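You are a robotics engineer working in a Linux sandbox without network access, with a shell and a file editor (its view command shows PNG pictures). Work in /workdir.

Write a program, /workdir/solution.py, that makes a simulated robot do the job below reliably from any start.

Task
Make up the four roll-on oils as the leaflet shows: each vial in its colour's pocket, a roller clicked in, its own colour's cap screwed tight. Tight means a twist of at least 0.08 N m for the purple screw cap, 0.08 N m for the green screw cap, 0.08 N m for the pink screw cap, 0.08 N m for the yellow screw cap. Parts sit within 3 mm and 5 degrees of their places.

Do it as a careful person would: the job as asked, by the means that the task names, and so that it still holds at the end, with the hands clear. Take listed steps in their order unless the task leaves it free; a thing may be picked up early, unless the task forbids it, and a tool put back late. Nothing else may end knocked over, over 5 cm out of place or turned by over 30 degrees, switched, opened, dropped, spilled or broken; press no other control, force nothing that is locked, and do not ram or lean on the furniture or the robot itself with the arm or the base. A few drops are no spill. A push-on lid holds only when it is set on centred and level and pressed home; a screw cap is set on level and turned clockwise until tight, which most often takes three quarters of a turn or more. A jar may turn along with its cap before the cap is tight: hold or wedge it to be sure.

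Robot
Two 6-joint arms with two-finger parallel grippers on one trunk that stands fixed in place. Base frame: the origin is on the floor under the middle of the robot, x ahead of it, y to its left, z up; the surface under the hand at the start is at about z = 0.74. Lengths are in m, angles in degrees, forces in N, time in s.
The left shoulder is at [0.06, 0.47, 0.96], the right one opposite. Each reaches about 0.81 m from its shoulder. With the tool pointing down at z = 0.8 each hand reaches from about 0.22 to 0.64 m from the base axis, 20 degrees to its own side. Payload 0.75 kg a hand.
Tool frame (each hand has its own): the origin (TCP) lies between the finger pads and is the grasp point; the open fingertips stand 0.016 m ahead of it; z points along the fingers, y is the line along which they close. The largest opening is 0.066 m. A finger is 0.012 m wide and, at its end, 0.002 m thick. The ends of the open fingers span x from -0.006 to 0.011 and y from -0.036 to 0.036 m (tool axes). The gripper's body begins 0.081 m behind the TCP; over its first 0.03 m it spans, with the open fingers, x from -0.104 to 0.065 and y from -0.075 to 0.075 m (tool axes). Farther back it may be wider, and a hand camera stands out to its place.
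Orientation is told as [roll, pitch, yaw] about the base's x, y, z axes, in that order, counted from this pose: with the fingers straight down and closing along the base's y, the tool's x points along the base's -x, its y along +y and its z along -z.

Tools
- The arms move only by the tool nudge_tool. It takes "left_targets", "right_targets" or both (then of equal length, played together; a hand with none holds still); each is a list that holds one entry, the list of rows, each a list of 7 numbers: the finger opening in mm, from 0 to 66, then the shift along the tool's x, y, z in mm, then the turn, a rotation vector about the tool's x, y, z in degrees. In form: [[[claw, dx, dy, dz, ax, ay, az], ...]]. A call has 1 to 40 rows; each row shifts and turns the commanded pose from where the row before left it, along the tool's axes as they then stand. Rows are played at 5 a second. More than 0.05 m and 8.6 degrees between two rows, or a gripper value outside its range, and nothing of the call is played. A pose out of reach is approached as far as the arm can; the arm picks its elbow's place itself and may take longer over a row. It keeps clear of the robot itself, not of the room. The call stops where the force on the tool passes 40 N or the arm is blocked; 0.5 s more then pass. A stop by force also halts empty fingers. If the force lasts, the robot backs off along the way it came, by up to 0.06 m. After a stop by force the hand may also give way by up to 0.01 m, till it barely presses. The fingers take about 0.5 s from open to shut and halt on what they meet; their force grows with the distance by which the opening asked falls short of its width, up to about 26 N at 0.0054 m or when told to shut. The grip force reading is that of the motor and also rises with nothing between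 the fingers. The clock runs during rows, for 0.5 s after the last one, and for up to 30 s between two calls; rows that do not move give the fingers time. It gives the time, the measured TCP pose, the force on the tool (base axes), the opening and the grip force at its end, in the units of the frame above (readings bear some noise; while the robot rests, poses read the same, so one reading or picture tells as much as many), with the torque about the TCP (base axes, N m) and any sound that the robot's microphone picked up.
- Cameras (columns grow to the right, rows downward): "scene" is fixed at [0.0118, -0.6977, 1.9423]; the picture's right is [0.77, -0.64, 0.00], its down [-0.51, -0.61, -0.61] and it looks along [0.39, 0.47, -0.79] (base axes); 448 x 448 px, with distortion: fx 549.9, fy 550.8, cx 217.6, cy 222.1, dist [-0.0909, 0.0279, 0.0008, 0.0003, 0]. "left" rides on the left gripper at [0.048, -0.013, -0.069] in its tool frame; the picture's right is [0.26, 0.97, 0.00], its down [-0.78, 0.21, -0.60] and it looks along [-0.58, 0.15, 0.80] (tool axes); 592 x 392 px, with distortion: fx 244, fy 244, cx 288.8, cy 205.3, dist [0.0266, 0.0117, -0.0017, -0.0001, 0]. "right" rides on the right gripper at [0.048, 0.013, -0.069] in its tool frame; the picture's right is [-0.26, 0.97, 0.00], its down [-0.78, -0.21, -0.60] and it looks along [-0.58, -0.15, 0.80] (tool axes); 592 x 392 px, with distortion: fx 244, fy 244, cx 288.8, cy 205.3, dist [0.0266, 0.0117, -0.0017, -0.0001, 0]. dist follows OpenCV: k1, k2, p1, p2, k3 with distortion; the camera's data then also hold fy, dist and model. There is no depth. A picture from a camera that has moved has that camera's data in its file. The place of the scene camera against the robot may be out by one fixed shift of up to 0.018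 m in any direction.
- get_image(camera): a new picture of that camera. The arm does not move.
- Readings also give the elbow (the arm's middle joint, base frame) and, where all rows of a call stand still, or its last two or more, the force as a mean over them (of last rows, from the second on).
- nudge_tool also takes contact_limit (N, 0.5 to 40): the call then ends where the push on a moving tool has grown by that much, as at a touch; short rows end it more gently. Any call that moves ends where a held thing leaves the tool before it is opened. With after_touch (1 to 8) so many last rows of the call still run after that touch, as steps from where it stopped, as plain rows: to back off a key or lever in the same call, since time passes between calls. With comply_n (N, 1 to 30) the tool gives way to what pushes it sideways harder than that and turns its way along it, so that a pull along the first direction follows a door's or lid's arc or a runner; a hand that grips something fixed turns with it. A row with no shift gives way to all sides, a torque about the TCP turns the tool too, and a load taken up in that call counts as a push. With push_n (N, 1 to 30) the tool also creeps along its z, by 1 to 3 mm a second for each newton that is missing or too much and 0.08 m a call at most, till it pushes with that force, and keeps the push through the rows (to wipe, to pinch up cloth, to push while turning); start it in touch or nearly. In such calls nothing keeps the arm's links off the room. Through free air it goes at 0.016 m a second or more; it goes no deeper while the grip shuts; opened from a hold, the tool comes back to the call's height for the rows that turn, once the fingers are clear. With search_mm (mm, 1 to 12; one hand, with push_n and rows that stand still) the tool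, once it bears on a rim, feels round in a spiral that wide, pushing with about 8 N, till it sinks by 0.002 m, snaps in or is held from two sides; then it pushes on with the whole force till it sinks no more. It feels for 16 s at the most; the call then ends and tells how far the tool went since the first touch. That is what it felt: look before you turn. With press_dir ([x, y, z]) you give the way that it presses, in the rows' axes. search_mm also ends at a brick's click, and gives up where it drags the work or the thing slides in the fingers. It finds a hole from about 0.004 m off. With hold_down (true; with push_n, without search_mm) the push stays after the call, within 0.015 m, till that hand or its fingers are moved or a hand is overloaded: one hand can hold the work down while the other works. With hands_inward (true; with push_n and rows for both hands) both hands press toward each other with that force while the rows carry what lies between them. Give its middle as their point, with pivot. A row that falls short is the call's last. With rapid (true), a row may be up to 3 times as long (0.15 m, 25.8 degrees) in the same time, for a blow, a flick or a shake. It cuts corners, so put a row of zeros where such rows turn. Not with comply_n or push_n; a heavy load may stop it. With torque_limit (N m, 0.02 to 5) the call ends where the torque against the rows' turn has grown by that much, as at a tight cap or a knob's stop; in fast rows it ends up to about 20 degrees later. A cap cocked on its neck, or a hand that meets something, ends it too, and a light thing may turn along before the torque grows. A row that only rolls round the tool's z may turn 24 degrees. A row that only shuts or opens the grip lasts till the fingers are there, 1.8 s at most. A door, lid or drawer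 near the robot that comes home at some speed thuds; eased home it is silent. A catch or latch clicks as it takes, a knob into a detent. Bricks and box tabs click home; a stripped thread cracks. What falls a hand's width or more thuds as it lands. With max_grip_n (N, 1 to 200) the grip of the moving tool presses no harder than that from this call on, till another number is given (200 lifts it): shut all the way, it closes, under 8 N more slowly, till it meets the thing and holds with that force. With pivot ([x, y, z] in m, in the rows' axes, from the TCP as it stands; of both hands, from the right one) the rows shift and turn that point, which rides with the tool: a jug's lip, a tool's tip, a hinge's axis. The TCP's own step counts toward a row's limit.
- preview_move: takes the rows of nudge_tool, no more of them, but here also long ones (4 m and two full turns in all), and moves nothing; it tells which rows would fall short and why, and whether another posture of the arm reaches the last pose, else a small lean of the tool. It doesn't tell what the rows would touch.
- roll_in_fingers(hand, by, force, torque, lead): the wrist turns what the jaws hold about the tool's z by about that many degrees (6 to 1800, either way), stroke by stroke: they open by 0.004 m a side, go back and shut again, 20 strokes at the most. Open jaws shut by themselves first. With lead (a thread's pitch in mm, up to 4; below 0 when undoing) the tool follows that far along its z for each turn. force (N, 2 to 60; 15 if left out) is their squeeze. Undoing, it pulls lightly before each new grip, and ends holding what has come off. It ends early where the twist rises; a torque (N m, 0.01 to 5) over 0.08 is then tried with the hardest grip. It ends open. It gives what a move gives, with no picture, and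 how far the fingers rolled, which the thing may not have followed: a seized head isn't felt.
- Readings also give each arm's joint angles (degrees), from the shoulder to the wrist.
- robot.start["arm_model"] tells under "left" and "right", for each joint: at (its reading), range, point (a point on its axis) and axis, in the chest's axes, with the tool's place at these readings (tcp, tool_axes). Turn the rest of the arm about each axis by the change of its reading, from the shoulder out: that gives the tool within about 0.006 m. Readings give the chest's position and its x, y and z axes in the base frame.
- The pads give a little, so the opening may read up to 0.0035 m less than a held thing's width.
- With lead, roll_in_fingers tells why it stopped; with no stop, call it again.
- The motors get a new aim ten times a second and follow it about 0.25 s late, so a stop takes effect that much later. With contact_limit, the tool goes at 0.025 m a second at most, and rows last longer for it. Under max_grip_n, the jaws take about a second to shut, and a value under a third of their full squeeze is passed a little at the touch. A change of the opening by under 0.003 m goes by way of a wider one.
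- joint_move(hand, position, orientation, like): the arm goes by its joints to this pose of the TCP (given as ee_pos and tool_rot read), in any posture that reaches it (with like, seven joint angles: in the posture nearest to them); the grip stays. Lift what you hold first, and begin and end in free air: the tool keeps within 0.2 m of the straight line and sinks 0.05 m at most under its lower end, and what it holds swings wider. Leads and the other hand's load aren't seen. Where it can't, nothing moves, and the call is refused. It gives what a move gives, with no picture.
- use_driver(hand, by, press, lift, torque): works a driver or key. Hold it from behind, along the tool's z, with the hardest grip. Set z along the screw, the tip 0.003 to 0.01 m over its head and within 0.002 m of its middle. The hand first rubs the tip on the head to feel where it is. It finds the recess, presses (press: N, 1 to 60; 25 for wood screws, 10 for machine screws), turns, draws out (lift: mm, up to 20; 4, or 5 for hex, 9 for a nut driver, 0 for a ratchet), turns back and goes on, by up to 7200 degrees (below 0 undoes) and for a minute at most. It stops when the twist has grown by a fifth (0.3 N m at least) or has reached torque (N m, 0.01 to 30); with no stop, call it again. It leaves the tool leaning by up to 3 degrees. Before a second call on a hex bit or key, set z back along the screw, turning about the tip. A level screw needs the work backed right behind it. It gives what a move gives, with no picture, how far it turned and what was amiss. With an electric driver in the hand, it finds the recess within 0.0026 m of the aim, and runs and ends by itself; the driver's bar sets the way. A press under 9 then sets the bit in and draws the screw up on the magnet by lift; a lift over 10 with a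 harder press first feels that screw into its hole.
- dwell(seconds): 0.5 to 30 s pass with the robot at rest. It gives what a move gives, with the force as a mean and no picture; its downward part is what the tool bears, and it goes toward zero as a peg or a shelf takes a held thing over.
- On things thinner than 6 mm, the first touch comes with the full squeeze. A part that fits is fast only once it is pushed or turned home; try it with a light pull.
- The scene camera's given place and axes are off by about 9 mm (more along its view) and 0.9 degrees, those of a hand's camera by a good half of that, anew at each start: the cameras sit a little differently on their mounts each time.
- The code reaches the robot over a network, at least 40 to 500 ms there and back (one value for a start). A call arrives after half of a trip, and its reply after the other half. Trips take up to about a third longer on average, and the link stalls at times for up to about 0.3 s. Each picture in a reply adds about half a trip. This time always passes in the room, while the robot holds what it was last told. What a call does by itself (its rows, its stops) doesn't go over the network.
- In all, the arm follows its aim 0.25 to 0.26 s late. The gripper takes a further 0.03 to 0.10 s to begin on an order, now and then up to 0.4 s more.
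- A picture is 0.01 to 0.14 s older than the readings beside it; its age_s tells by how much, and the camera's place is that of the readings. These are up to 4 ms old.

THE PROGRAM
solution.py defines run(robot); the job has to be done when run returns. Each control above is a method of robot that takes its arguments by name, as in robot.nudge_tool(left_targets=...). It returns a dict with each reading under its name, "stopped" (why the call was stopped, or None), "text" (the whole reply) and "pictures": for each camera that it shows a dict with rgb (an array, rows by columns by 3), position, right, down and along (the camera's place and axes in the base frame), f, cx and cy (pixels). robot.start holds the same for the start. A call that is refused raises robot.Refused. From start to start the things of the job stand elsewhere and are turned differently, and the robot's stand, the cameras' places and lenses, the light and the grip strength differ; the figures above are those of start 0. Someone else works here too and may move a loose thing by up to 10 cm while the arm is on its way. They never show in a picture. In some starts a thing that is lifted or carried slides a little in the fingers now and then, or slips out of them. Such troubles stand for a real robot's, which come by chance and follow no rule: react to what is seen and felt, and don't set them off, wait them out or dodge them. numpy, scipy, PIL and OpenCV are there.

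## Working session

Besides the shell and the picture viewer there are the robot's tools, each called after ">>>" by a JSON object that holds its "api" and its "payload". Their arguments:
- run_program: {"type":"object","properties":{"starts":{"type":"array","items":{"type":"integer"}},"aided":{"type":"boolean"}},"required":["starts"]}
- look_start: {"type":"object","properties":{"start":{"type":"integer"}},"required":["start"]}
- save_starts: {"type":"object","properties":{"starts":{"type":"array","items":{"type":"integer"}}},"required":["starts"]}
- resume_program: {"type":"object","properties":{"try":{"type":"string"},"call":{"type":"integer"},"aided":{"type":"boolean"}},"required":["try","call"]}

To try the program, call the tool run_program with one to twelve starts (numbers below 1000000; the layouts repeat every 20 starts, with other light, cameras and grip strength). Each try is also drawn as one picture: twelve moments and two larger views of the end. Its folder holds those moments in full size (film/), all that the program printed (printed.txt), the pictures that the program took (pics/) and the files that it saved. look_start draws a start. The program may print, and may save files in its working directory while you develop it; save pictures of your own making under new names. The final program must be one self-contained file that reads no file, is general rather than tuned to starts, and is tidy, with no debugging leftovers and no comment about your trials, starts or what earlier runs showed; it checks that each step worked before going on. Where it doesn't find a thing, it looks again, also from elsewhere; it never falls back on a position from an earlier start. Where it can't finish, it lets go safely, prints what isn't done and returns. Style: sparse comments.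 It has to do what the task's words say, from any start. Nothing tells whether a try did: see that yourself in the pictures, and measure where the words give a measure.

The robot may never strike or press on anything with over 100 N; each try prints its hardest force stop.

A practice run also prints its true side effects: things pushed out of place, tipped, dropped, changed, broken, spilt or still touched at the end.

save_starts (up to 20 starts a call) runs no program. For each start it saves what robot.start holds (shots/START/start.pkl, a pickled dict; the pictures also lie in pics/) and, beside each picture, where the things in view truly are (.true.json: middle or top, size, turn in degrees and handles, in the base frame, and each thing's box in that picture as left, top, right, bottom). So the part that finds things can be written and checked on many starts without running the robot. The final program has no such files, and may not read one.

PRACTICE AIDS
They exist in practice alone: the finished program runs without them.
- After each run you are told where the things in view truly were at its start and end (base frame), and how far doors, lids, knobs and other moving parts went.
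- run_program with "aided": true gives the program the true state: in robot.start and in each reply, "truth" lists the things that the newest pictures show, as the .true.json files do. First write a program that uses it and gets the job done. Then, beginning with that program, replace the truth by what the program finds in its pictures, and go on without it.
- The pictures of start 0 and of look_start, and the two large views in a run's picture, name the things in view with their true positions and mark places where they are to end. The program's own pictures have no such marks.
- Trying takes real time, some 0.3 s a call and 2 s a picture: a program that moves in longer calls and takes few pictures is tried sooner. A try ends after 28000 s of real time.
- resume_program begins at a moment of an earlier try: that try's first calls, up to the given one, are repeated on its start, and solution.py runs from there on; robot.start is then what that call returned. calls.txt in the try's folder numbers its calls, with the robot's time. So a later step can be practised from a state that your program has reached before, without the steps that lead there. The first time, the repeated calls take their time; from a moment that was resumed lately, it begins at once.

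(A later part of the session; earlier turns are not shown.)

```bash
cd /workdir && ls dev runs | head -120 && wc -l dev/p*.py dev/tail.py && cat dev/build.py dev/p1_math.py dev/p2_shapes.py
```

```text
dev:
a1.py
a2.py
a3.py
a4.py
a5.py
a6.py
a7.py
a8.py
a9.py
b1.py
b2.py
b3.py
b4.py
b5.py
b6.py
b7.py
b8.py
base.py
build.py
c1.py
c2.py
c3.py
c4.py
c5.py
d1.py
d2.py
d3.py
d4.py
d5.py
e1.py
e2.py
e3.py
e4.py
e5.py
env.py
fit0.py
kin.py
mk.py
mont.py
off.py
p1_math.py
p2_shapes.py
p3_view.py
p4_arm.py
p5_job.py
replay.py
shapefit.py
tail.py
tools.py
x1.py
x2.py
x3.py
x4.py
x5.py
x6.py
x7.py

runs:
002_start5
003_start5
004_start5
005_start8
006_start5
006_start8
007_start0
007_start10
007_start13
007_start15
007_start17
007_start3
007_start9
008_start13
009_start13
009_start3
010_start13
011_start13
012_start13
013_start13
014_start13
015_start13
016_start13
017_start13
018_start13
019_start13
020_start13
021_start13
022_start13
023_start0
023_start13
023_start3
023_start9
024_start13
025_start13
   88 dev/p1_math.py
  150 dev/p2_shapes.py
  227 dev/p3_view.py
  229 dev/p4_arm.py
  374 dev/p5_job.py
   55 dev/tail.py
 1123 total
import sys,glob,re
src=''.join(open(f).read() for f in sorted(glob.glob('/workdir/dev/p[1-9]_*.py')))
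if 'final' in sys.argv:
    src=''.join(l for l in src.splitlines(True) if not re.match(r'\s*(note|mark)\(',l))
else:
    src+=open('/workdir/dev/tail.py').read()
    for a in sys.argv[1:]:
        if ':' in a:
            import pickle,base64
            run,name=a.split(':'); st=pickle.load(open(f'/workdir/runs/{run}/states.pkl','rb'))[name]
            src+='\nSTATE = %r\n'%base64.b64encode(pickle.dumps(st)); print('resume at call',st[0])
        else: src+=open(a).read()
compile(src,'solution.py','exec')
open('/workdir/solution.py','w').write(src); print(len(src.splitlines()),'lines')
"""Makes up four roll-on oils: vials into their pockets, rollers clicked in, caps screwed tight."""
import itertools

import cv2
import numpy as np
from scipy.spatial.transform import Rotation

MM = 1e-3
DEG = np.pi / 180
X, Y, Z = np.eye(3)
DOWN = np.diag([-1.0, 1.0, -1.0])
COLOURS = ("purple", "green", "pink", "yellow")


class Trouble(Exception):
    pass


# ---------------------------------------------------------------- poses

def skew(w):
    return np.array([[0, -w[2], w[1]], [w[2], 0, -w[0]], [-w[1], w[0], 0]])


def rot(w):
    angle = np.linalg.norm(w)
    if angle < 1e-12:
        return np.eye(3)
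    k = skew(w) / angle
    return np.eye(3) + np.sin(angle) * k + (1 - np.cos(angle)) * k @ k


def rotvec(R):
    return Rotation.from_matrix(R).as_rotvec()


def unit(v):
    return v / np.maximum(np.linalg.norm(v, axis=-1, keepdims=True), 1e-12)


def pose(p=(0, 0, 0), R=np.eye(3)):
    T = np.eye(4)
    T[:3, :3], T[:3, 3] = R, p
    return T


def inv(T):
    return pose(-T[:3, :3].T @ T[:3, 3], T[:3, :3].T)


def apply(T, points):
    return np.asarray(points) @ T[:3, :3].T + T[:3, 3]


def shifted(T, d):
    return pose(T[:3, 3] + d, T[:3, :3])


def stepped(T, step):
    return pose(T[:3, 3] + step[:3], rot(step[3:]) @ T[:3, :3])


def gap(A, B):
    """The step that takes pose A to pose B."""
    return np.r_[B[:3, 3] - A[:3, 3], rotvec(B[:3, :3] @ A[:3, :3].T)]


def heading(v):
    return np.arctan2(v[1], v[0])


def wrap(angle, period=2 * np.pi):
    return (angle + period / 2) % period - period / 2


def upright(p, yaw=0.0):
    return pose(p, rot(Z * yaw))


def lean_of(T):
    return np.arccos(np.clip(T[2, 2], -1, 1))


def hand_pose(p, yaw, tilt=0.0):
    """Fingers down, then tipped forward by tilt towards the heading yaw."""
    return pose(p, rot(Z * yaw) @ rot(-Y * tilt) @ DOWN)


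# ---------------------------------------------------------------- shapes

TABLE, BOARD, BAR, BLOCK_TOP = 0.740, 0.748, 0.762, 0.768
POCKETS = {c: np.array([54 * (i - 1.5), 8, 0]) * MM for i, c in enumerate(COLOURS)}
LABEL = np.array([0, -30, 0.5]) * MM
POCKET_DEPTH = 16 * MM
VIAL_HEIGHT, CAP_HEIGHT, CAP_SEAT = 72 * MM, 30 * MM, 64 * MM

ANY, DARKER, BRIGHTER = np.zeros(3), -unit(np.ones(3)), unit(np.ones(3))
WHITER = unit(np.array([0.0, 0.4, 1.0]))
TINGES = dict(zip(COLOURS, unit(np.array([[0.4, -0.8, 0.7], [-0.7, 0.8, -0.1], [0.9, -0.4, -0.2], [0.6, 0.3, -0.8]]))))


def edges(points, along, inward, contrast):
    """Rows of: point, direction of the edge, direction to its inner side, that side's colour step."""
    return np.hstack(np.broadcast_arrays(points, unit(along), inward, contrast))


def line(a, b, count, inward, contrast=ANY, trim=0.08):
    a, b = np.asarray(a, float), np.asarray(b, float)
    return edges(a + np.linspace(trim, 1 - trim, count)[:, None] * (b - a), b - a, inward, contrast)


def frame(centre, half_x, half_y, counts, contrast):
    rows = []
    for side in (-1, 1):
        for across, along, count in ((Y * half_y, X * half_x, counts[0]), (X * half_x, Y * half_y, counts[1])):
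            middle = centre + side * across
            rows.append(line(middle - along, middle + along, count, -side * unit(across), contrast))
    return np.vstack(rows)


def ring(radius, z, half=0.0):
    """A circle, or with half a square of that half width with corners of that radius (mm)."""
    a = (np.arange(32) + 0.5) * np.pi / 16
    out = np.stack([np.cos(a), np.sin(a)], 1)
    xy = radius * out + (half - radius if half else 0) * np.sign(out)
    return np.c_[xy, np.full(len(a), z)] * MM


def solid(*rings):
    return np.vstack([ring(*r) for r in rings])


def outline(solids, eye, contrasts, spacing):
    """The outline of a union of convex solids as seen from eye."""
    look = unit(solids[0].mean(0) - eye)
    right = unit(np.cross(look, [0.31, 0.77, 0.56]))
    axes = np.stack([right, np.cross(look, right), look], 1)

    def flat(points):
        c = (points - eye) @ axes
        return 1000 * c[:, :2] / c[:, 2:]

    hulls = [s[cv2.convexHull(flat(s).astype(np.float32), returnPoints=False)[:, 0]] for s in solids]
    rows = []
    for hull, contrast in zip(hulls, contrasts):
        steps = np.roll(hull, -1, 0) - hull
        lengths = np.linalg.norm(steps, axis=1)
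        ends = np.cumsum(lengths)
        at = np.arange(spacing / 2, ends[-1], spacing)
        i = np.searchsorted(ends, at)
        points = hull[i] + steps[i] * (1 - (ends[i] - at) / lengths[i])[:, None]
        keep, seen = np.ones(len(points), bool), flat(points)
        for other in hulls:
            if other is not hull:
                corners = flat(other)
                sides = unit(np.roll(corners, -1, 0) - corners)
                d = seen[:, None] - corners
                keep &= (sides[:, 0] * d[..., 1] - sides[:, 1] * d[..., 0]).min(1) < -1
        rows.append(edges(points, steps[i], hull.mean(0) - points, contrast)[keep])
    return np.vstack(rows)


class Block:
    """Origin in the middle of the top, x towards the yellow pocket, the labels at -y."""
    size = 22 * MM
    solids = [np.array([[x, y, z] for x in (-112, 112) for y in (-36, 36) for z in (-28, 0)]) * MM]
    model = np.vstack(
        [frame(np.zeros(3), 112 * MM, 36 * MM, (30, 10), ANY)]
        + [frame(p - Z * 1.2 * MM, 12.5 * MM, 12.5 * MM, (7, 7), DARKER) for p in POCKETS.values()]
        + [frame(p + LABEL, 24.5 * MM, 9 * MM, (10, 5), TINGES[c]) for c, p in POCKETS.items()])

    def edges(self, eye):
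        return self.model


class Vial:
    """Origin in the middle of the foot, the faces square to x and y."""
    size = 6 * MM
    solids = [solid((2, 0, 12), (2, 54, 12)), solid((0.3, 17.7, 12.15), (0.3, 51.6, 12.15)),
              solid((11.5, 54), (7.6, 58.4)), solid((7.6, 58.4), (7.6, 72))]

    def faces(self, eye):
        return [out for out in (X, Y, -X, -Y) if unit(eye - out * 12 * MM - Z * 35 * MM) @ out > 0.2]

    def edges(self, eye):
        rows = [outline(self.solids, eye, (DARKER, ANY, DARKER, DARKER), 2 * MM)]
        for out in self.faces(eye):
            half = np.cross(Z, out) * 11 * MM
            for z, up, contrast in ((17.7, 1, BRIGHTER), (31.7, 1, WHITER), (39.1, -1, WHITER), (51.6, -1, BRIGHTER)):
                middle = (out * 12.15 + Z * z) * MM
                rows.append(line(middle - half, middle + half, 8, Z * up, contrast))
        return np.vstack(rows)

    def paint(self, eye):
        return np.array([out * 12.15 + np.cross(Z, out) * a + Z * z for out in self.faces(eye)
                         for a in (-7, -2, 2, 7) for z in (25, 28, 43, 47)]).reshape(-1, 3) * MM


class Cap:
    """Origin in the middle of the rim."""
    size = 7 * MM
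    solids = [solid((11.4, 0), (11.4, 28.8), (10.35, 29.8))]

    def edges(self, eye):
        return outline(self.solids, eye, (ANY,), 1.5 * MM)

    def paint(self, eye):
        return solid((7, 8), (7, 22))


class Roller:
    """Origin in the middle of the flange's underside."""
    size = 4 * MM
    solids = [solid((7.6, 0), (7.6, 1.3)), solid((7, 1.3), (7, 10), (5.3, 11.7), (3.2, 13), (1.2, 13.9))]

    def edges(self, eye):
        return outline(self.solids, eye, (WHITER, WHITER), 1 * MM)


BLOCK, VIAL, CAP, ROLLER = Block(), Vial(), Cap(), Roller()


def finger_edges(opening):
    """Straight edges of both fingers in the tool frame: the tip, the inner and the outer flank."""
    rows = []
    for side in (-1, 1):
        near, far, root, back = finger_corners(opening, side)[:4]
        rows += [line(near, far, 8, Y * side, trim=0.2), line(far, root, 24, Y * side, trim=0.04),
                 line(near, back, 18, -X, trim=0.1)]
    return np.vstack(rows)


def finger_corners(opening, side):
    corners = np.array([[8.79, 0.27, 15.3], [-1.2, -0.11, 14.23], [-20.92, 5.49, -40], [14.5, 15.3, -15],
                        [17, 6, -40]]) * MM
    return (corners + Y * opening / 2) * [1, side, 1]
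```

```bash
cd /workdir && cat dev/p3_view.py
```

```text
# ---------------------------------------------------------------- pictures

class Lens:
    def __init__(self, picture):
        self.focal = np.array([picture["f"], picture.get("fy", picture["f"])])
        self.centre = np.array([picture["cx"], picture["cy"]])
        self.dist = np.array(picture.get("dist", np.zeros(5)), float)

    def project(self, points):
        x, y = np.moveaxis(np.clip(points[..., :2] / np.maximum(points[..., 2:], 1e-4), -9, 9), -1, 0)
        k1, k2, p1, p2, k3 = self.dist
        r2 = x * x + y * y
        gain = 1 + r2 * (k1 + r2 * (k2 + r2 * k3))
        return np.stack([x * gain + 2 * p1 * x * y + p2 * (r2 + 2 * x * x),
                         y * gain + 2 * p2 * x * y + p1 * (r2 + 2 * y * y)], -1) * self.focal + self.centre

    def slopes(self, points):
        at = self.project(points)
        return at, np.stack([self.project(points + d * 1e-5) - at for d in (X, Y, Z)], -1) / 1e-5


def sample(image, at):
    flat = at.reshape(-1, 2).astype(np.float32)
    padded = np.vstack([flat, np.zeros((-len(flat) % 256, 2), np.float32)]).reshape(-1, 256, 2)
    values = cv2.remap(image, padded, None, cv2.INTER_LINEAR, borderMode=cv2.BORDER_REPLICATE)
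    return values.reshape(-1, *image.shape[2:])[:len(flat)].reshape(*at.shape[:-1], *image.shape[2:])


def camera_pose(picture):
    u, _, v = np.linalg.svd(np.stack([picture["right"], picture["down"], picture["along"]], 1))
    return pose(picture["position"], u @ v)


def spread(shift, height, tilt, yaw):
    """Standard deviations of a pose (mm, degrees) as an information matrix."""
    return np.diag(np.r_[np.array([shift, shift, height]) * MM, np.array([tilt, tilt, yaw]) * DEG] ** -2.0)


LOOSE = spread(15, 15, 8, 15)
HUES = {"purple": (280, 32), "green": (125, 45), "pink": (343, 22), "yellow": (50, 16)}


def tint(rgb, colour):
    """How much each pixel looks like this colour, from 0 to 1."""
    if colour == "white":
        return rgb.min(-1) / (rgb.max(-1) + 10)
    hue, saturation, value = np.moveaxis(cv2.cvtColor(rgb / 255, cv2.COLOR_RGB2HSV), 2, 0)
    middle, width = HUES[colour]
    bounds = {"pink": (0.08, 0.2, 0.55, 0.75), "yellow": (0.55, 0.8, 2, 3)}.get(colour, (0.12, 0.3, 2, 3))
    return (np.exp(-(wrap(hue - middle, 360) / width) ** 4) * np.interp(saturation, bounds, [0, 1, 1, 0])
            * np.interp(value, [0.1, 0.22], [0, 1])).astype(np.float32)


class Fit:
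    def __init__(self, T, hits, seen, information):
        self.pose, self.hits, self.seen, self.information = T, hits, seen, information
        self.share = hits / max(seen, 1)

    def good(self, hits, share):
        return self.hits >= hits and self.share >= share


class View:
    """A hand camera's picture. All places are in the base frame as the calibrated arm sees it."""
    EDGE_NOISE = 0.7

    def __init__(self, arm, picture, joints, opening):
        self.arm, self.joints, self.opening = arm, joints, opening
        self.lens = Lens(picture)
        self.image = cv2.GaussianBlur(picture["rgb"].astype(np.float32) * arm.white, (0, 0), 0.7)
        self.size = np.array(self.image.shape[1::-1])

    @property
    def tool(self):
        return self.arm.true_pose(self.joints)

    @property
    def camera(self):
        return self.tool @ self.arm.mount

    def project(self, points):
        return self.lens.project(apply(inv(self.camera), points))

    def mask(self, covers=()):
        """Where the fingers, or the solids of these (shape, pose) pairs, hide the scene."""
        mask = np.zeros(self.image.shape[:2], np.uint8)
        to_camera = inv(self.arm.mount)
        clouds = []
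        for side in (-1, 1):
            near, far, root, back, brace = finger_corners(self.opening, side)
            knuckle = np.array([[21, 0, -28], [21, 0, -50], [-20, 0, -60]]) * MM + Y * side * (self.opening / 2 + 8 * MM)
            clouds += [apply(to_camera, [near, far, far + (root - far) * 1.4, near + (back - near) * 1.6, brace]),
                       apply(to_camera, np.vstack([knuckle, knuckle + Y * side * 50 * MM]))]
        clouds += [apply(inv(self.camera) @ T, s) for shape, T in covers for s in shape.solids]
        for cloud in clouds:
            cloud = cloud[cloud[:, 2] > 5 * MM]
            if len(cloud) > 2:
                cloud[:, :2] = np.clip(cloud[:, :2], -1.6 * cloud[:, 2:], 1.6 * cloud[:, 2:])
                cv2.fillConvexPoly(mask, cv2.convexHull(self.lens.project(cloud).round().astype(np.int32)), 1)
        return cv2.dilate(mask, np.ones((5, 5), np.uint8))

    def free(self, at, mask):
        inside = ((at > 2) & (at < self.size - 3)).all(-1)
        pixel = np.clip(at, 0, self.size - 1).round().astype(int)
        return inside & (mask[pixel[..., 1], pixel[..., 0]] == 0)

    def match(self, model, T, radius, mask):
        """Seeks each model edge across its picture. T takes the model to the camera."""
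        points, R = apply(T, model[:, :3]), T[:3, :3]
        at, slopes = self.lens.slopes(points)
        along = unit(np.einsum("nij,nj->ni", slopes, model[:, 3:6] @ R.T))
        normal = along[:, ::-1] * [-1, 1]
        normal *= np.sign(np.einsum("ni,nij,nj->n", normal, slopes, model[:, 6:9] @ R.T) + 1e-12)[:, None]
        seen = self.free(at, mask) & (points[:, 2] > 15 * MM)
        steps = np.arange(-radius - 1, radius + 1.01, 0.5)
        across = at[:, None] + steps[:, None] * normal[:, None]
        profile = sum(sample(self.image, across + k * along[:, None]) for k in (-1, 0, 1)) / 3
        change, steps = profile[:, 2:] - profile[:, :-2], steps[1:-1]
        size, expected = np.linalg.norm(change, axis=2), np.einsum("nsc,nc->ns", change, model[:, 9:])
        strength = size * np.clip(np.where(model[:, 9:].any(1)[:, None], 3 * expected / (size + 1e-6), 1), 0, 1)
        peak = (strength[:, 1:-1] >= strength[:, 2:]) & (strength[:, 1:-1] > strength[:, :-2])
        peak &= self.free(across[:, 2:-2], mask)
        best = (peak * np.sqrt(strength[:, 1:-1]) * np.exp(-0.5 * (steps[1:-1] / radius) ** 2)).argmax(1) + 1
        rows = np.arange(len(best))
        a, b, c = (strength[rows, best + k] for k in (-1, 0, 1))
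        offset = steps[best] + 0.5 * np.clip(0.5 * (a - c) / np.minimum(a - 2 * b + c, -1e-6), -1, 1)
        found = seen & peak[rows, best - 1] & (b > 4)
        return offset, np.einsum("ni,nij->nj", normal, slopes), found, seen

    def fit(self, shape, guess, prior, mask, radii=(6, 4, 3, 2, 2), start=None, above=-1.0):
        """Fits a shape's pose to the picture's edges. Edges under the height above are hidden."""
        camera = self.camera
        T = guess if start is None else start
        for radius in radii:
            model = shape.edges(apply(inv(T), camera[:3, 3]))
            model = model[apply(T, model[:, :3])[:, 2] > above]
            if len(model) < 6:
                return Fit(guess, 0, 0, np.zeros((6, 6)))
            offset, slope, found, seen = self.match(model, inv(camera) @ T, radius, mask)
            slope = slope[found] @ camera[:3, :3].T
            J = np.hstack([slope, np.cross(model[found, :3] @ T[:3, :3].T, slope)])
            step, back, offset = np.zeros(6), gap(T, guess), offset[found]
            for width in (2.0, 1.0, 1.0, 1.0):
                weight = 1 / (1 + ((offset - J @ step) / (width * max(0.5, radius / 4))) ** 2) / self.EDGE_NOISE ** 2
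                information = J.T @ (J * weight[:, None])
                step = np.linalg.solve(information + prior, J.T @ (weight * offset) + prior @ back)
            T = stepped(T, step)
        return Fit(T, int((np.abs(offset - J @ step) < 0.8).sum()), int(seen.sum()), information)

    def search(self, shape, guess, scatter, prior, mask, tries=6, above=-1.0):
        """The best fit from several beginnings round the guess."""
        distance = np.linalg.norm(guess[:3, 3] - self.camera[:3, 3])
        widest = min(30, max(5, shape.size * self.lens.focal[0] / max(distance, 0.05)))
        radii = [*np.geomspace(widest, 2, int(np.log(widest / 2) / 0.38) + 2).round(), 2]
        steps = np.random.default_rng(0).normal(size=(tries, 6)) * np.diag(scatter) ** -0.5
        best = Fit(guess, 0, 0, np.zeros((6, 6)))
        for step in [np.zeros(6), *steps]:
            fit = self.fit(shape, guess, prior, mask, radii, stepped(guess, step), above)
            if fit.hits * fit.share > best.hits * best.share:
                best = fit
            if best.good(25, 0.85):
                break
        return best

    def spots(self, colour, height, radius, mask, count=4):
        """Places at this height over the table where the picture has blobs of that colour and size."""
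        cell = 2 * MM
        grid = np.stack([*np.meshgrid(np.arange(0.15, 0.72, cell), np.arange(-0.7, 0.6, cell))], -1)
        grid = np.dstack([grid, np.full(grid.shape[:2], height)])
        local = apply(inv(self.camera), grid)
        at = self.lens.project(local)
        free = (self.free(at, mask) & (local[..., 2] > 0.03) & (local[..., 2] < 0.45)).astype(np.float32)
        plane = sample(tint(self.image, colour), at) * free
        inner, outer = (cv2.GaussianBlur(plane, (0, 0), k * radius / cell)
                        / (cv2.GaussianBlur(free, (0, 0), k * radius / cell) + 0.05) for k in (0.7, 1.8))
        score = (inner - outer) * free
        peaks = np.argwhere((score == cv2.dilate(score, np.ones((9, 9), np.uint8))) & (score > 0.04))
        return [grid[i, j] for i, j in sorted(peaks, key=lambda ij: -score[tuple(ij)])[:count]]

    def median(self, points, mask):
        at = self.project(points)
        at = at[self.free(at, mask)]
        return np.median(sample(self.image, at), 0) if len(at) > 3 else None

    def colour_of(self, shape, T, mask):
        rgb = self.median(apply(T, shape.paint(apply(inv(T), self.camera[:3, 3]))), mask)
        if rgb is None:
            return None
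        hue, saturation, _ = cv2.cvtColor(np.float32([[rgb / 255]]), cv2.COLOR_RGB2HSV)[0, 0]
        colour = min(COLOURS, key=lambda c: abs(wrap(hue - HUES[c][0], 360)) / HUES[c][1] ** 0.5)
        return colour if saturation > (0.55 if colour == "yellow" else 0.15) else None


def calibrate_mount(views, nominal):
    """The camera's true pose on the hand, from where it sees the fingers at several openings."""
    prior = spread(6, 6, 0.7, 0.7)
    best = (0, nominal)
    for dx in (0, -5, 5, -10, 10):
        for dy in (0, -4, 4, -8, 8):
            mount, slack = shifted(nominal, np.array([dx, dy, 0]) * MM), np.zeros(len(views))
            for radius in (12, 8, 5, 3, 2, 2):
                rows, offsets, count = [], [], 0
                for k, view in enumerate(views):
                    model = finger_edges(view.opening + slack[k])
                    clear = np.zeros(view.image.shape[:2], np.uint8)
                    offset, slope, found, seen = view.match(model, inv(mount), radius, clear)
                    slope = slope @ mount[:3, :3].T
                    widen = np.outer(slope[:, 1] * np.sign(model[:, 1]) / 2, np.eye(len(views))[k])
                    rows.append(np.hstack([-slope, -np.cross(model[:, :3] - mount[:3, 3], slope), widen])[found])
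                    offsets.append(offset[found])
                    count += seen.sum()
                J, offset = np.vstack(rows), np.concatenate(offsets)
                held = np.diag(np.r_[np.diag(prior), np.full(len(views), (0.12 * MM) ** -2)])
                step = np.zeros(J.shape[1])
                for _ in range(4):
                    weight = 1 / (1 + ((offset - J @ step) / max(0.4, radius / 4)) ** 2) / 0.4 ** 2
                    step = np.linalg.solve(J.T @ (J * weight[:, None]) + held,
                                           J.T @ (weight * offset) + held @ np.r_[gap(mount, nominal), -slack])
                mount, slack = stepped(mount, step[:6]), slack + step[6:]
            share = (np.abs(offset - J @ step) < 0.7).sum() / count
            if share > best[0]:
                best = (share, mount)
            if share > 0.9:
                return best
    return best
```

```bash
cd /workdir && cat dev/p4_arm.py
```

```text
# ---------------------------------------------------------------- arms

JOINTS = [0, 1, 3, 4, 5, 6]
OPEN = 66 * MM
WRIST_LENGTH, WRIST_REACH = 0.2, 0.595


class Chain:
    """Kinematics of one arm in the frame of its readings."""

    def __init__(self, start, side):
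        model, chest = start["arm_model"][side], np.array(start["chest position"])
        self.at = np.radians(model["at"])[JOINTS]
        self.limits = np.radians(model["range"])[JOINTS]
        self.points = np.array(model["point"])[JOINTS] + chest
        self.axes = unit(np.array(model["axis"])[JOINTS])
        u, _, v = np.linalg.svd(np.array(model["tool_axes"]).T)
        self.tool = pose(model["tcp"] + chest, u @ v)
        self.shoulder = self.points[1]

    def forward(self, joints):
        R, t, axes, points = np.eye(3), np.zeros(3), [], []
        for axis, point, angle in zip(self.axes, self.points, joints - self.at):
            axes.append(R @ axis)
            points.append(R @ point + t)
            turn = rot(axis * angle)
            R, t = R @ turn, t + R @ (point - turn @ point)
        T = pose(t, R) @ self.tool
        return T, np.vstack([np.cross(axes, T[:3, 3] - points).T, np.transpose(axes)])

    def solve(self, T, joints):
        for _ in range(50):
            now, J = self.forward(joints)
            miss = gap(now, T)
            if np.abs(miss).max() < 2e-6:
                return joints
            step = np.linalg.solve(J.T @ J + 1e-7 * np.eye(6), J.T @ miss)
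            joints = joints + step * min(1, 0.3 / np.abs(step).max())
        return None


class Arm:
    """One arm with its hand camera. Its poses are true ones, as far as the pictures have calibrated it."""
    STIFFNESS = np.array([160, 205, 340, 65, 180, 30])

    def __init__(self, robot, side):
        self.robot, self.side = robot, side
        self.chain = Chain(robot.start, side)
        self.offsets, self.doubt = np.zeros(6), np.diag(np.radians([1.0, 0.8, 1.0, 2.5, 2.5, 2.5]) ** 2)
        self.calibrated_at = self.chain.at
        self.bias = np.zeros(6)
        self.white = np.ones(3, np.float32)
        self.grip, self.command = OPEN, None
        self.read(robot.start)
        self.given_mount = inv(self.chain.forward(self.joints)[0]) @ camera_pose(robot.start["pictures"][side])
        self.mount = self.given_mount

    def read(self, reply):
        self.reply = reply
        R = Rotation.from_euler("xyz", self.reading("tool_rot"), degrees=True).as_matrix() @ DOWN
        coarse = np.radians(self.reading("joint angles"))[JOINTS]
        fine = self.chain.solve(pose(self.reading("ee_pos"), R), coarse)
        self.joints = coarse if fine is None else fine
        self.opening = float(self.reading("opening"))
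        return reply

    def reading(self, name):
        return np.array(self.reply[f"{self.side}_{name}"])

    def true_pose(self, joints):
        return self.chain.forward(joints + self.offsets)[0]

    @property
    def pose(self):
        return self.true_pose(self.joints)

    def joints_for(self, T, near):
        joints = self.chain.solve(T, near + self.offsets)
        if joints is None or np.abs(joints - self.offsets - near).max() > 1:
            raise Trouble(f"the {self.side} arm cannot reach {np.round(T[:3, 3], 3)}")
        return joints - self.offsets

    def spare_reach(self, T):
        return WRIST_REACH - np.linalg.norm(apply(T, -Z * WRIST_LENGTH) - self.chain.shoulder)

    def facing(self, p):
        return heading(p - self.chain.shoulder)

    def look(self):
        picture = self.robot.get_image(camera=self.side)["pictures"][self.side]
        joints = self.chain.solve(camera_pose(picture) @ inv(self.given_mount), self.joints)
        self.joints = self.joints if joints is None else joints
        return View(self, picture, self.joints, self.opening)

    def levelling(self, joints, p):
        """How the seen height and tilt of a thing at p follow the joint offsets."""
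        moved = np.abs(joints - self.calibrated_at).sum()
        self.doubt = self.doubt + np.diag(np.radians([0.1, 0.1, 0.1, 0.4, 0.4, 0.4]) ** 2) * moved
        self.calibrated_at = joints
        T, J = self.chain.forward(joints + self.offsets)
        return np.vstack([J[2] + np.cross(J[3:].T, p - T[:3, 3])[:, 2], J[3], J[4]])

    def prior(self, view, p, shift, height, tilt, yaw):
        """What is known beforehand of the seen pose of a thing that stands at p."""
        H = self.levelling(view.joints, p)
        covariance = np.linalg.inv(spread(shift, height, tilt, yaw))
        covariance[2:5, 2:5] += H @ self.doubt @ H.T
        return np.linalg.inv(covariance)

    def calibrate(self, view, fit, height, noise):
        """Updates the joint offsets from a thing that stands upright at this height. Gives its corrected pose."""
        H, before = self.levelling(view.joints, fit.pose[:3, 3]), view.tool
        miss = np.r_[height - fit.pose[2, 3], np.cross(fit.pose[:3, 2], Z)[:2]]
        R = (np.linalg.inv(fit.information + LOOSE) + np.linalg.inv(noise))[2:5, 2:5]
        gain = self.doubt @ H.T @ np.linalg.inv(H @ self.doubt @ H.T + R)
        note("   calibrate", self.side, "miss", show3(miss), "sd", show3(np.sqrt(np.diag(H @ self.doubt @ H.T))), show3(np.sqrt(np.diag(R))), "offsets", np.degrees(self.offsets + gain @ miss))
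        self.offsets = self.offsets + gain @ miss
        self.doubt = self.doubt - gain @ H @ self.doubt
        return view.tool @ inv(before) @ fit.pose

    def command_for(self, joints, way=0, force=np.zeros(3)):
        """The joints are springs with friction: the command leads them by their sag, drag and load."""
        J = self.chain.forward(joints)[1]
        lever = -J[2, 1]
        sag = np.radians([0, -2.82 * lever, -0.47, 0.03, 0.07, 0])
        drag = np.radians([0.12, 0.7 + lever, 0.43, 0.13, 0.23, 0.18])
        return joints + self.bias + sag + way * drag + J[:3].T @ force / self.STIFFNESS

    def resync(self):
        """Makes the commanded pose known: rows count from it, and no reading tells it."""
        self.bias = np.zeros(6)
        T = self.chain.forward(self.command_for(self.joints))[0]
        angles = Rotation.from_matrix(T[:3, :3] @ DOWN).as_euler("xyz", degrees=True)
        self.read(self.robot.joint_move(hand=self.side, position=T[:3, 3].tolist(), orientation=angles.tolist(),
                                        like=self.reading("joint angles").tolist()))
        self.command = T

    def play(self, commands, **options):
        """Plays one row for each of these joint commands."""
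        rows = []
        for joints in commands:
            step = gap(self.command, self.chain.forward(joints)[0])
            count = int(max(np.linalg.norm(step[:3]) / 0.048, np.linalg.norm(step[3:]) / (8.3 * DEG))) + 1
            for _ in range(count):
                row = np.r_[step[:3] @ self.command[:3, :3] / MM, step[3:] @ self.command[:3, :3] / DEG] / count
                rows.append([self.grip / MM, *row.round(4).tolist()])
                self.command = stepped(self.command, step / count)
        for first in range(0, len(rows), 40):
            self.read(self.robot.nudge_tool(**{self.side + "_targets": [rows[first:first + 40]]}, **options))
            if self.reply["stopped"]:
                stopped = self.reply["stopped"]
                note("STOPPED", self.side, stopped)
                self.resync()
                raise Trouble(f"the {self.side} arm was stopped: {stopped}")

    def follow(self, path, force=np.zeros(3)):
        """The commands that take the joints along a path, and the way in which each goes at its end."""
        way, commands = np.zeros(6), []
        for before, joints in zip(path, path[1:]):
            way = np.where(np.abs(joints - before) > 0.004 * DEG, np.sign(joints - before), way)
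            if not commands:
                commands.append(self.command_for(before, way, force))
            commands.append(self.command_for(joints, way, force))
        return commands + commands[-1:] * 2, way

    def path(self, stops, pace):
        """Joints along straight lines through these poses, a row apart, gently begun and ended."""
        poses = [self.pose, *stops]
        steps = [gap(a, b) for a, b in zip(poses, poses[1:])]
        ends = np.cumsum([0] + [max(np.linalg.norm(s[:3]), np.linalg.norm(s[3:]) * 0.25, 1e-9) for s in steps])
        count = int(np.ceil(1.3 * ends[-1] / pace))
        share = np.arange(1, count + 1) / count
        path = [self.joints]
        for at in (share - 0.5 * np.sin(2 * np.pi * share) / (2 * np.pi)) * ends[-1]:
            k = min(np.searchsorted(ends, at), len(steps)) - 1
            T = stepped(poses[k], steps[k] * np.interp(at, ends[k:k + 2], [0, 1]))
            path.append(self.joints_for(T, path[-1]))
        return path

    def move(self, *stops, pace=30 * MM, learn=True):
        path = self.path(stops, pace)
        commands, way = self.follow(path)
        self.play(commands + [self.command_for(path[-1])])
        miss = path[-1] - self.joints
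        note("move", self.side, "miss", show(gap(stops[-1], self.pose)), np.degrees(miss), way, np.degrees(self.bias), level=2)
        if learn:
            self.bias = np.clip(self.bias + 0.3 * miss * min(1, 0.5 * DEG / np.abs(miss).max()), -DEG, DEG)

    def settle(self, *stops, pace=30 * MM, within=0.8 * MM):
        self.move(*stops, pace=pace)
        for _ in range(4):
            miss = gap(self.pose, stops[-1])
            if max(np.linalg.norm(miss[:2]), abs(miss[2]), np.linalg.norm(miss[3:]) * 0.06) < within:
                break
            self.move(stops[-1], pace=5 * MM)

    def haul(self, stops):
        """Moves against a level drag, which it learns from how far it falls short."""
        force = 8 * unit((stops[-1] - self.pose)[:3, 3] * [1, 1, 0])
        for T in stops:
            path = self.path([T], 12 * MM)
            self.play(self.follow(path, force)[0])
            J = self.chain.forward(self.joints)[1][:2]
            force[:2] += 0.7 * np.linalg.solve(J @ (J / self.STIFFNESS).T, gap(self.pose, T)[:2])
            force *= min(1, 18 / np.linalg.norm(force))
            note("haul", show(gap(T, self.pose)), force, self.reading("contact_force"))
        self.relax(4)

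    def press(self, force, depth=0.0, rows=5):
        """Presses straight down from where the hand is. What gives way is followed for this depth."""
        joints = self.joints_for(shifted(self.pose, -Z * depth), self.joints)
        start = self.chain.solve(self.command, self.joints)
        end = self.command_for(joints, force=-Z * force)
        self.play([*np.linspace(start, end, rows + 1)[1:], end, end, end])

    def relax(self, rows=2, **options):
        self.play([self.command_for(self.joints)] * rows, **options)

    def set_grip(self, opening, rows=4, **options):
        self.grip = opening
        self.read(self.robot.nudge_tool(**{self.side + "_targets": [[[opening / MM] + [0] * 6] * rows]}, **options))


    def twist(self, angle, rows=2):
        """Turns the last joint alone and gives the torque against it."""
        row = [self.grip / MM, 0, 0, 0, 0, 0, angle / DEG / rows]
        self.read(self.robot.nudge_tool(**{self.side + "_targets": [[row] * rows]}))
        self.command = self.command @ pose(R=rot(Z * angle))
        return -self.reading("torque") @ self.pose[:3, 2]
```

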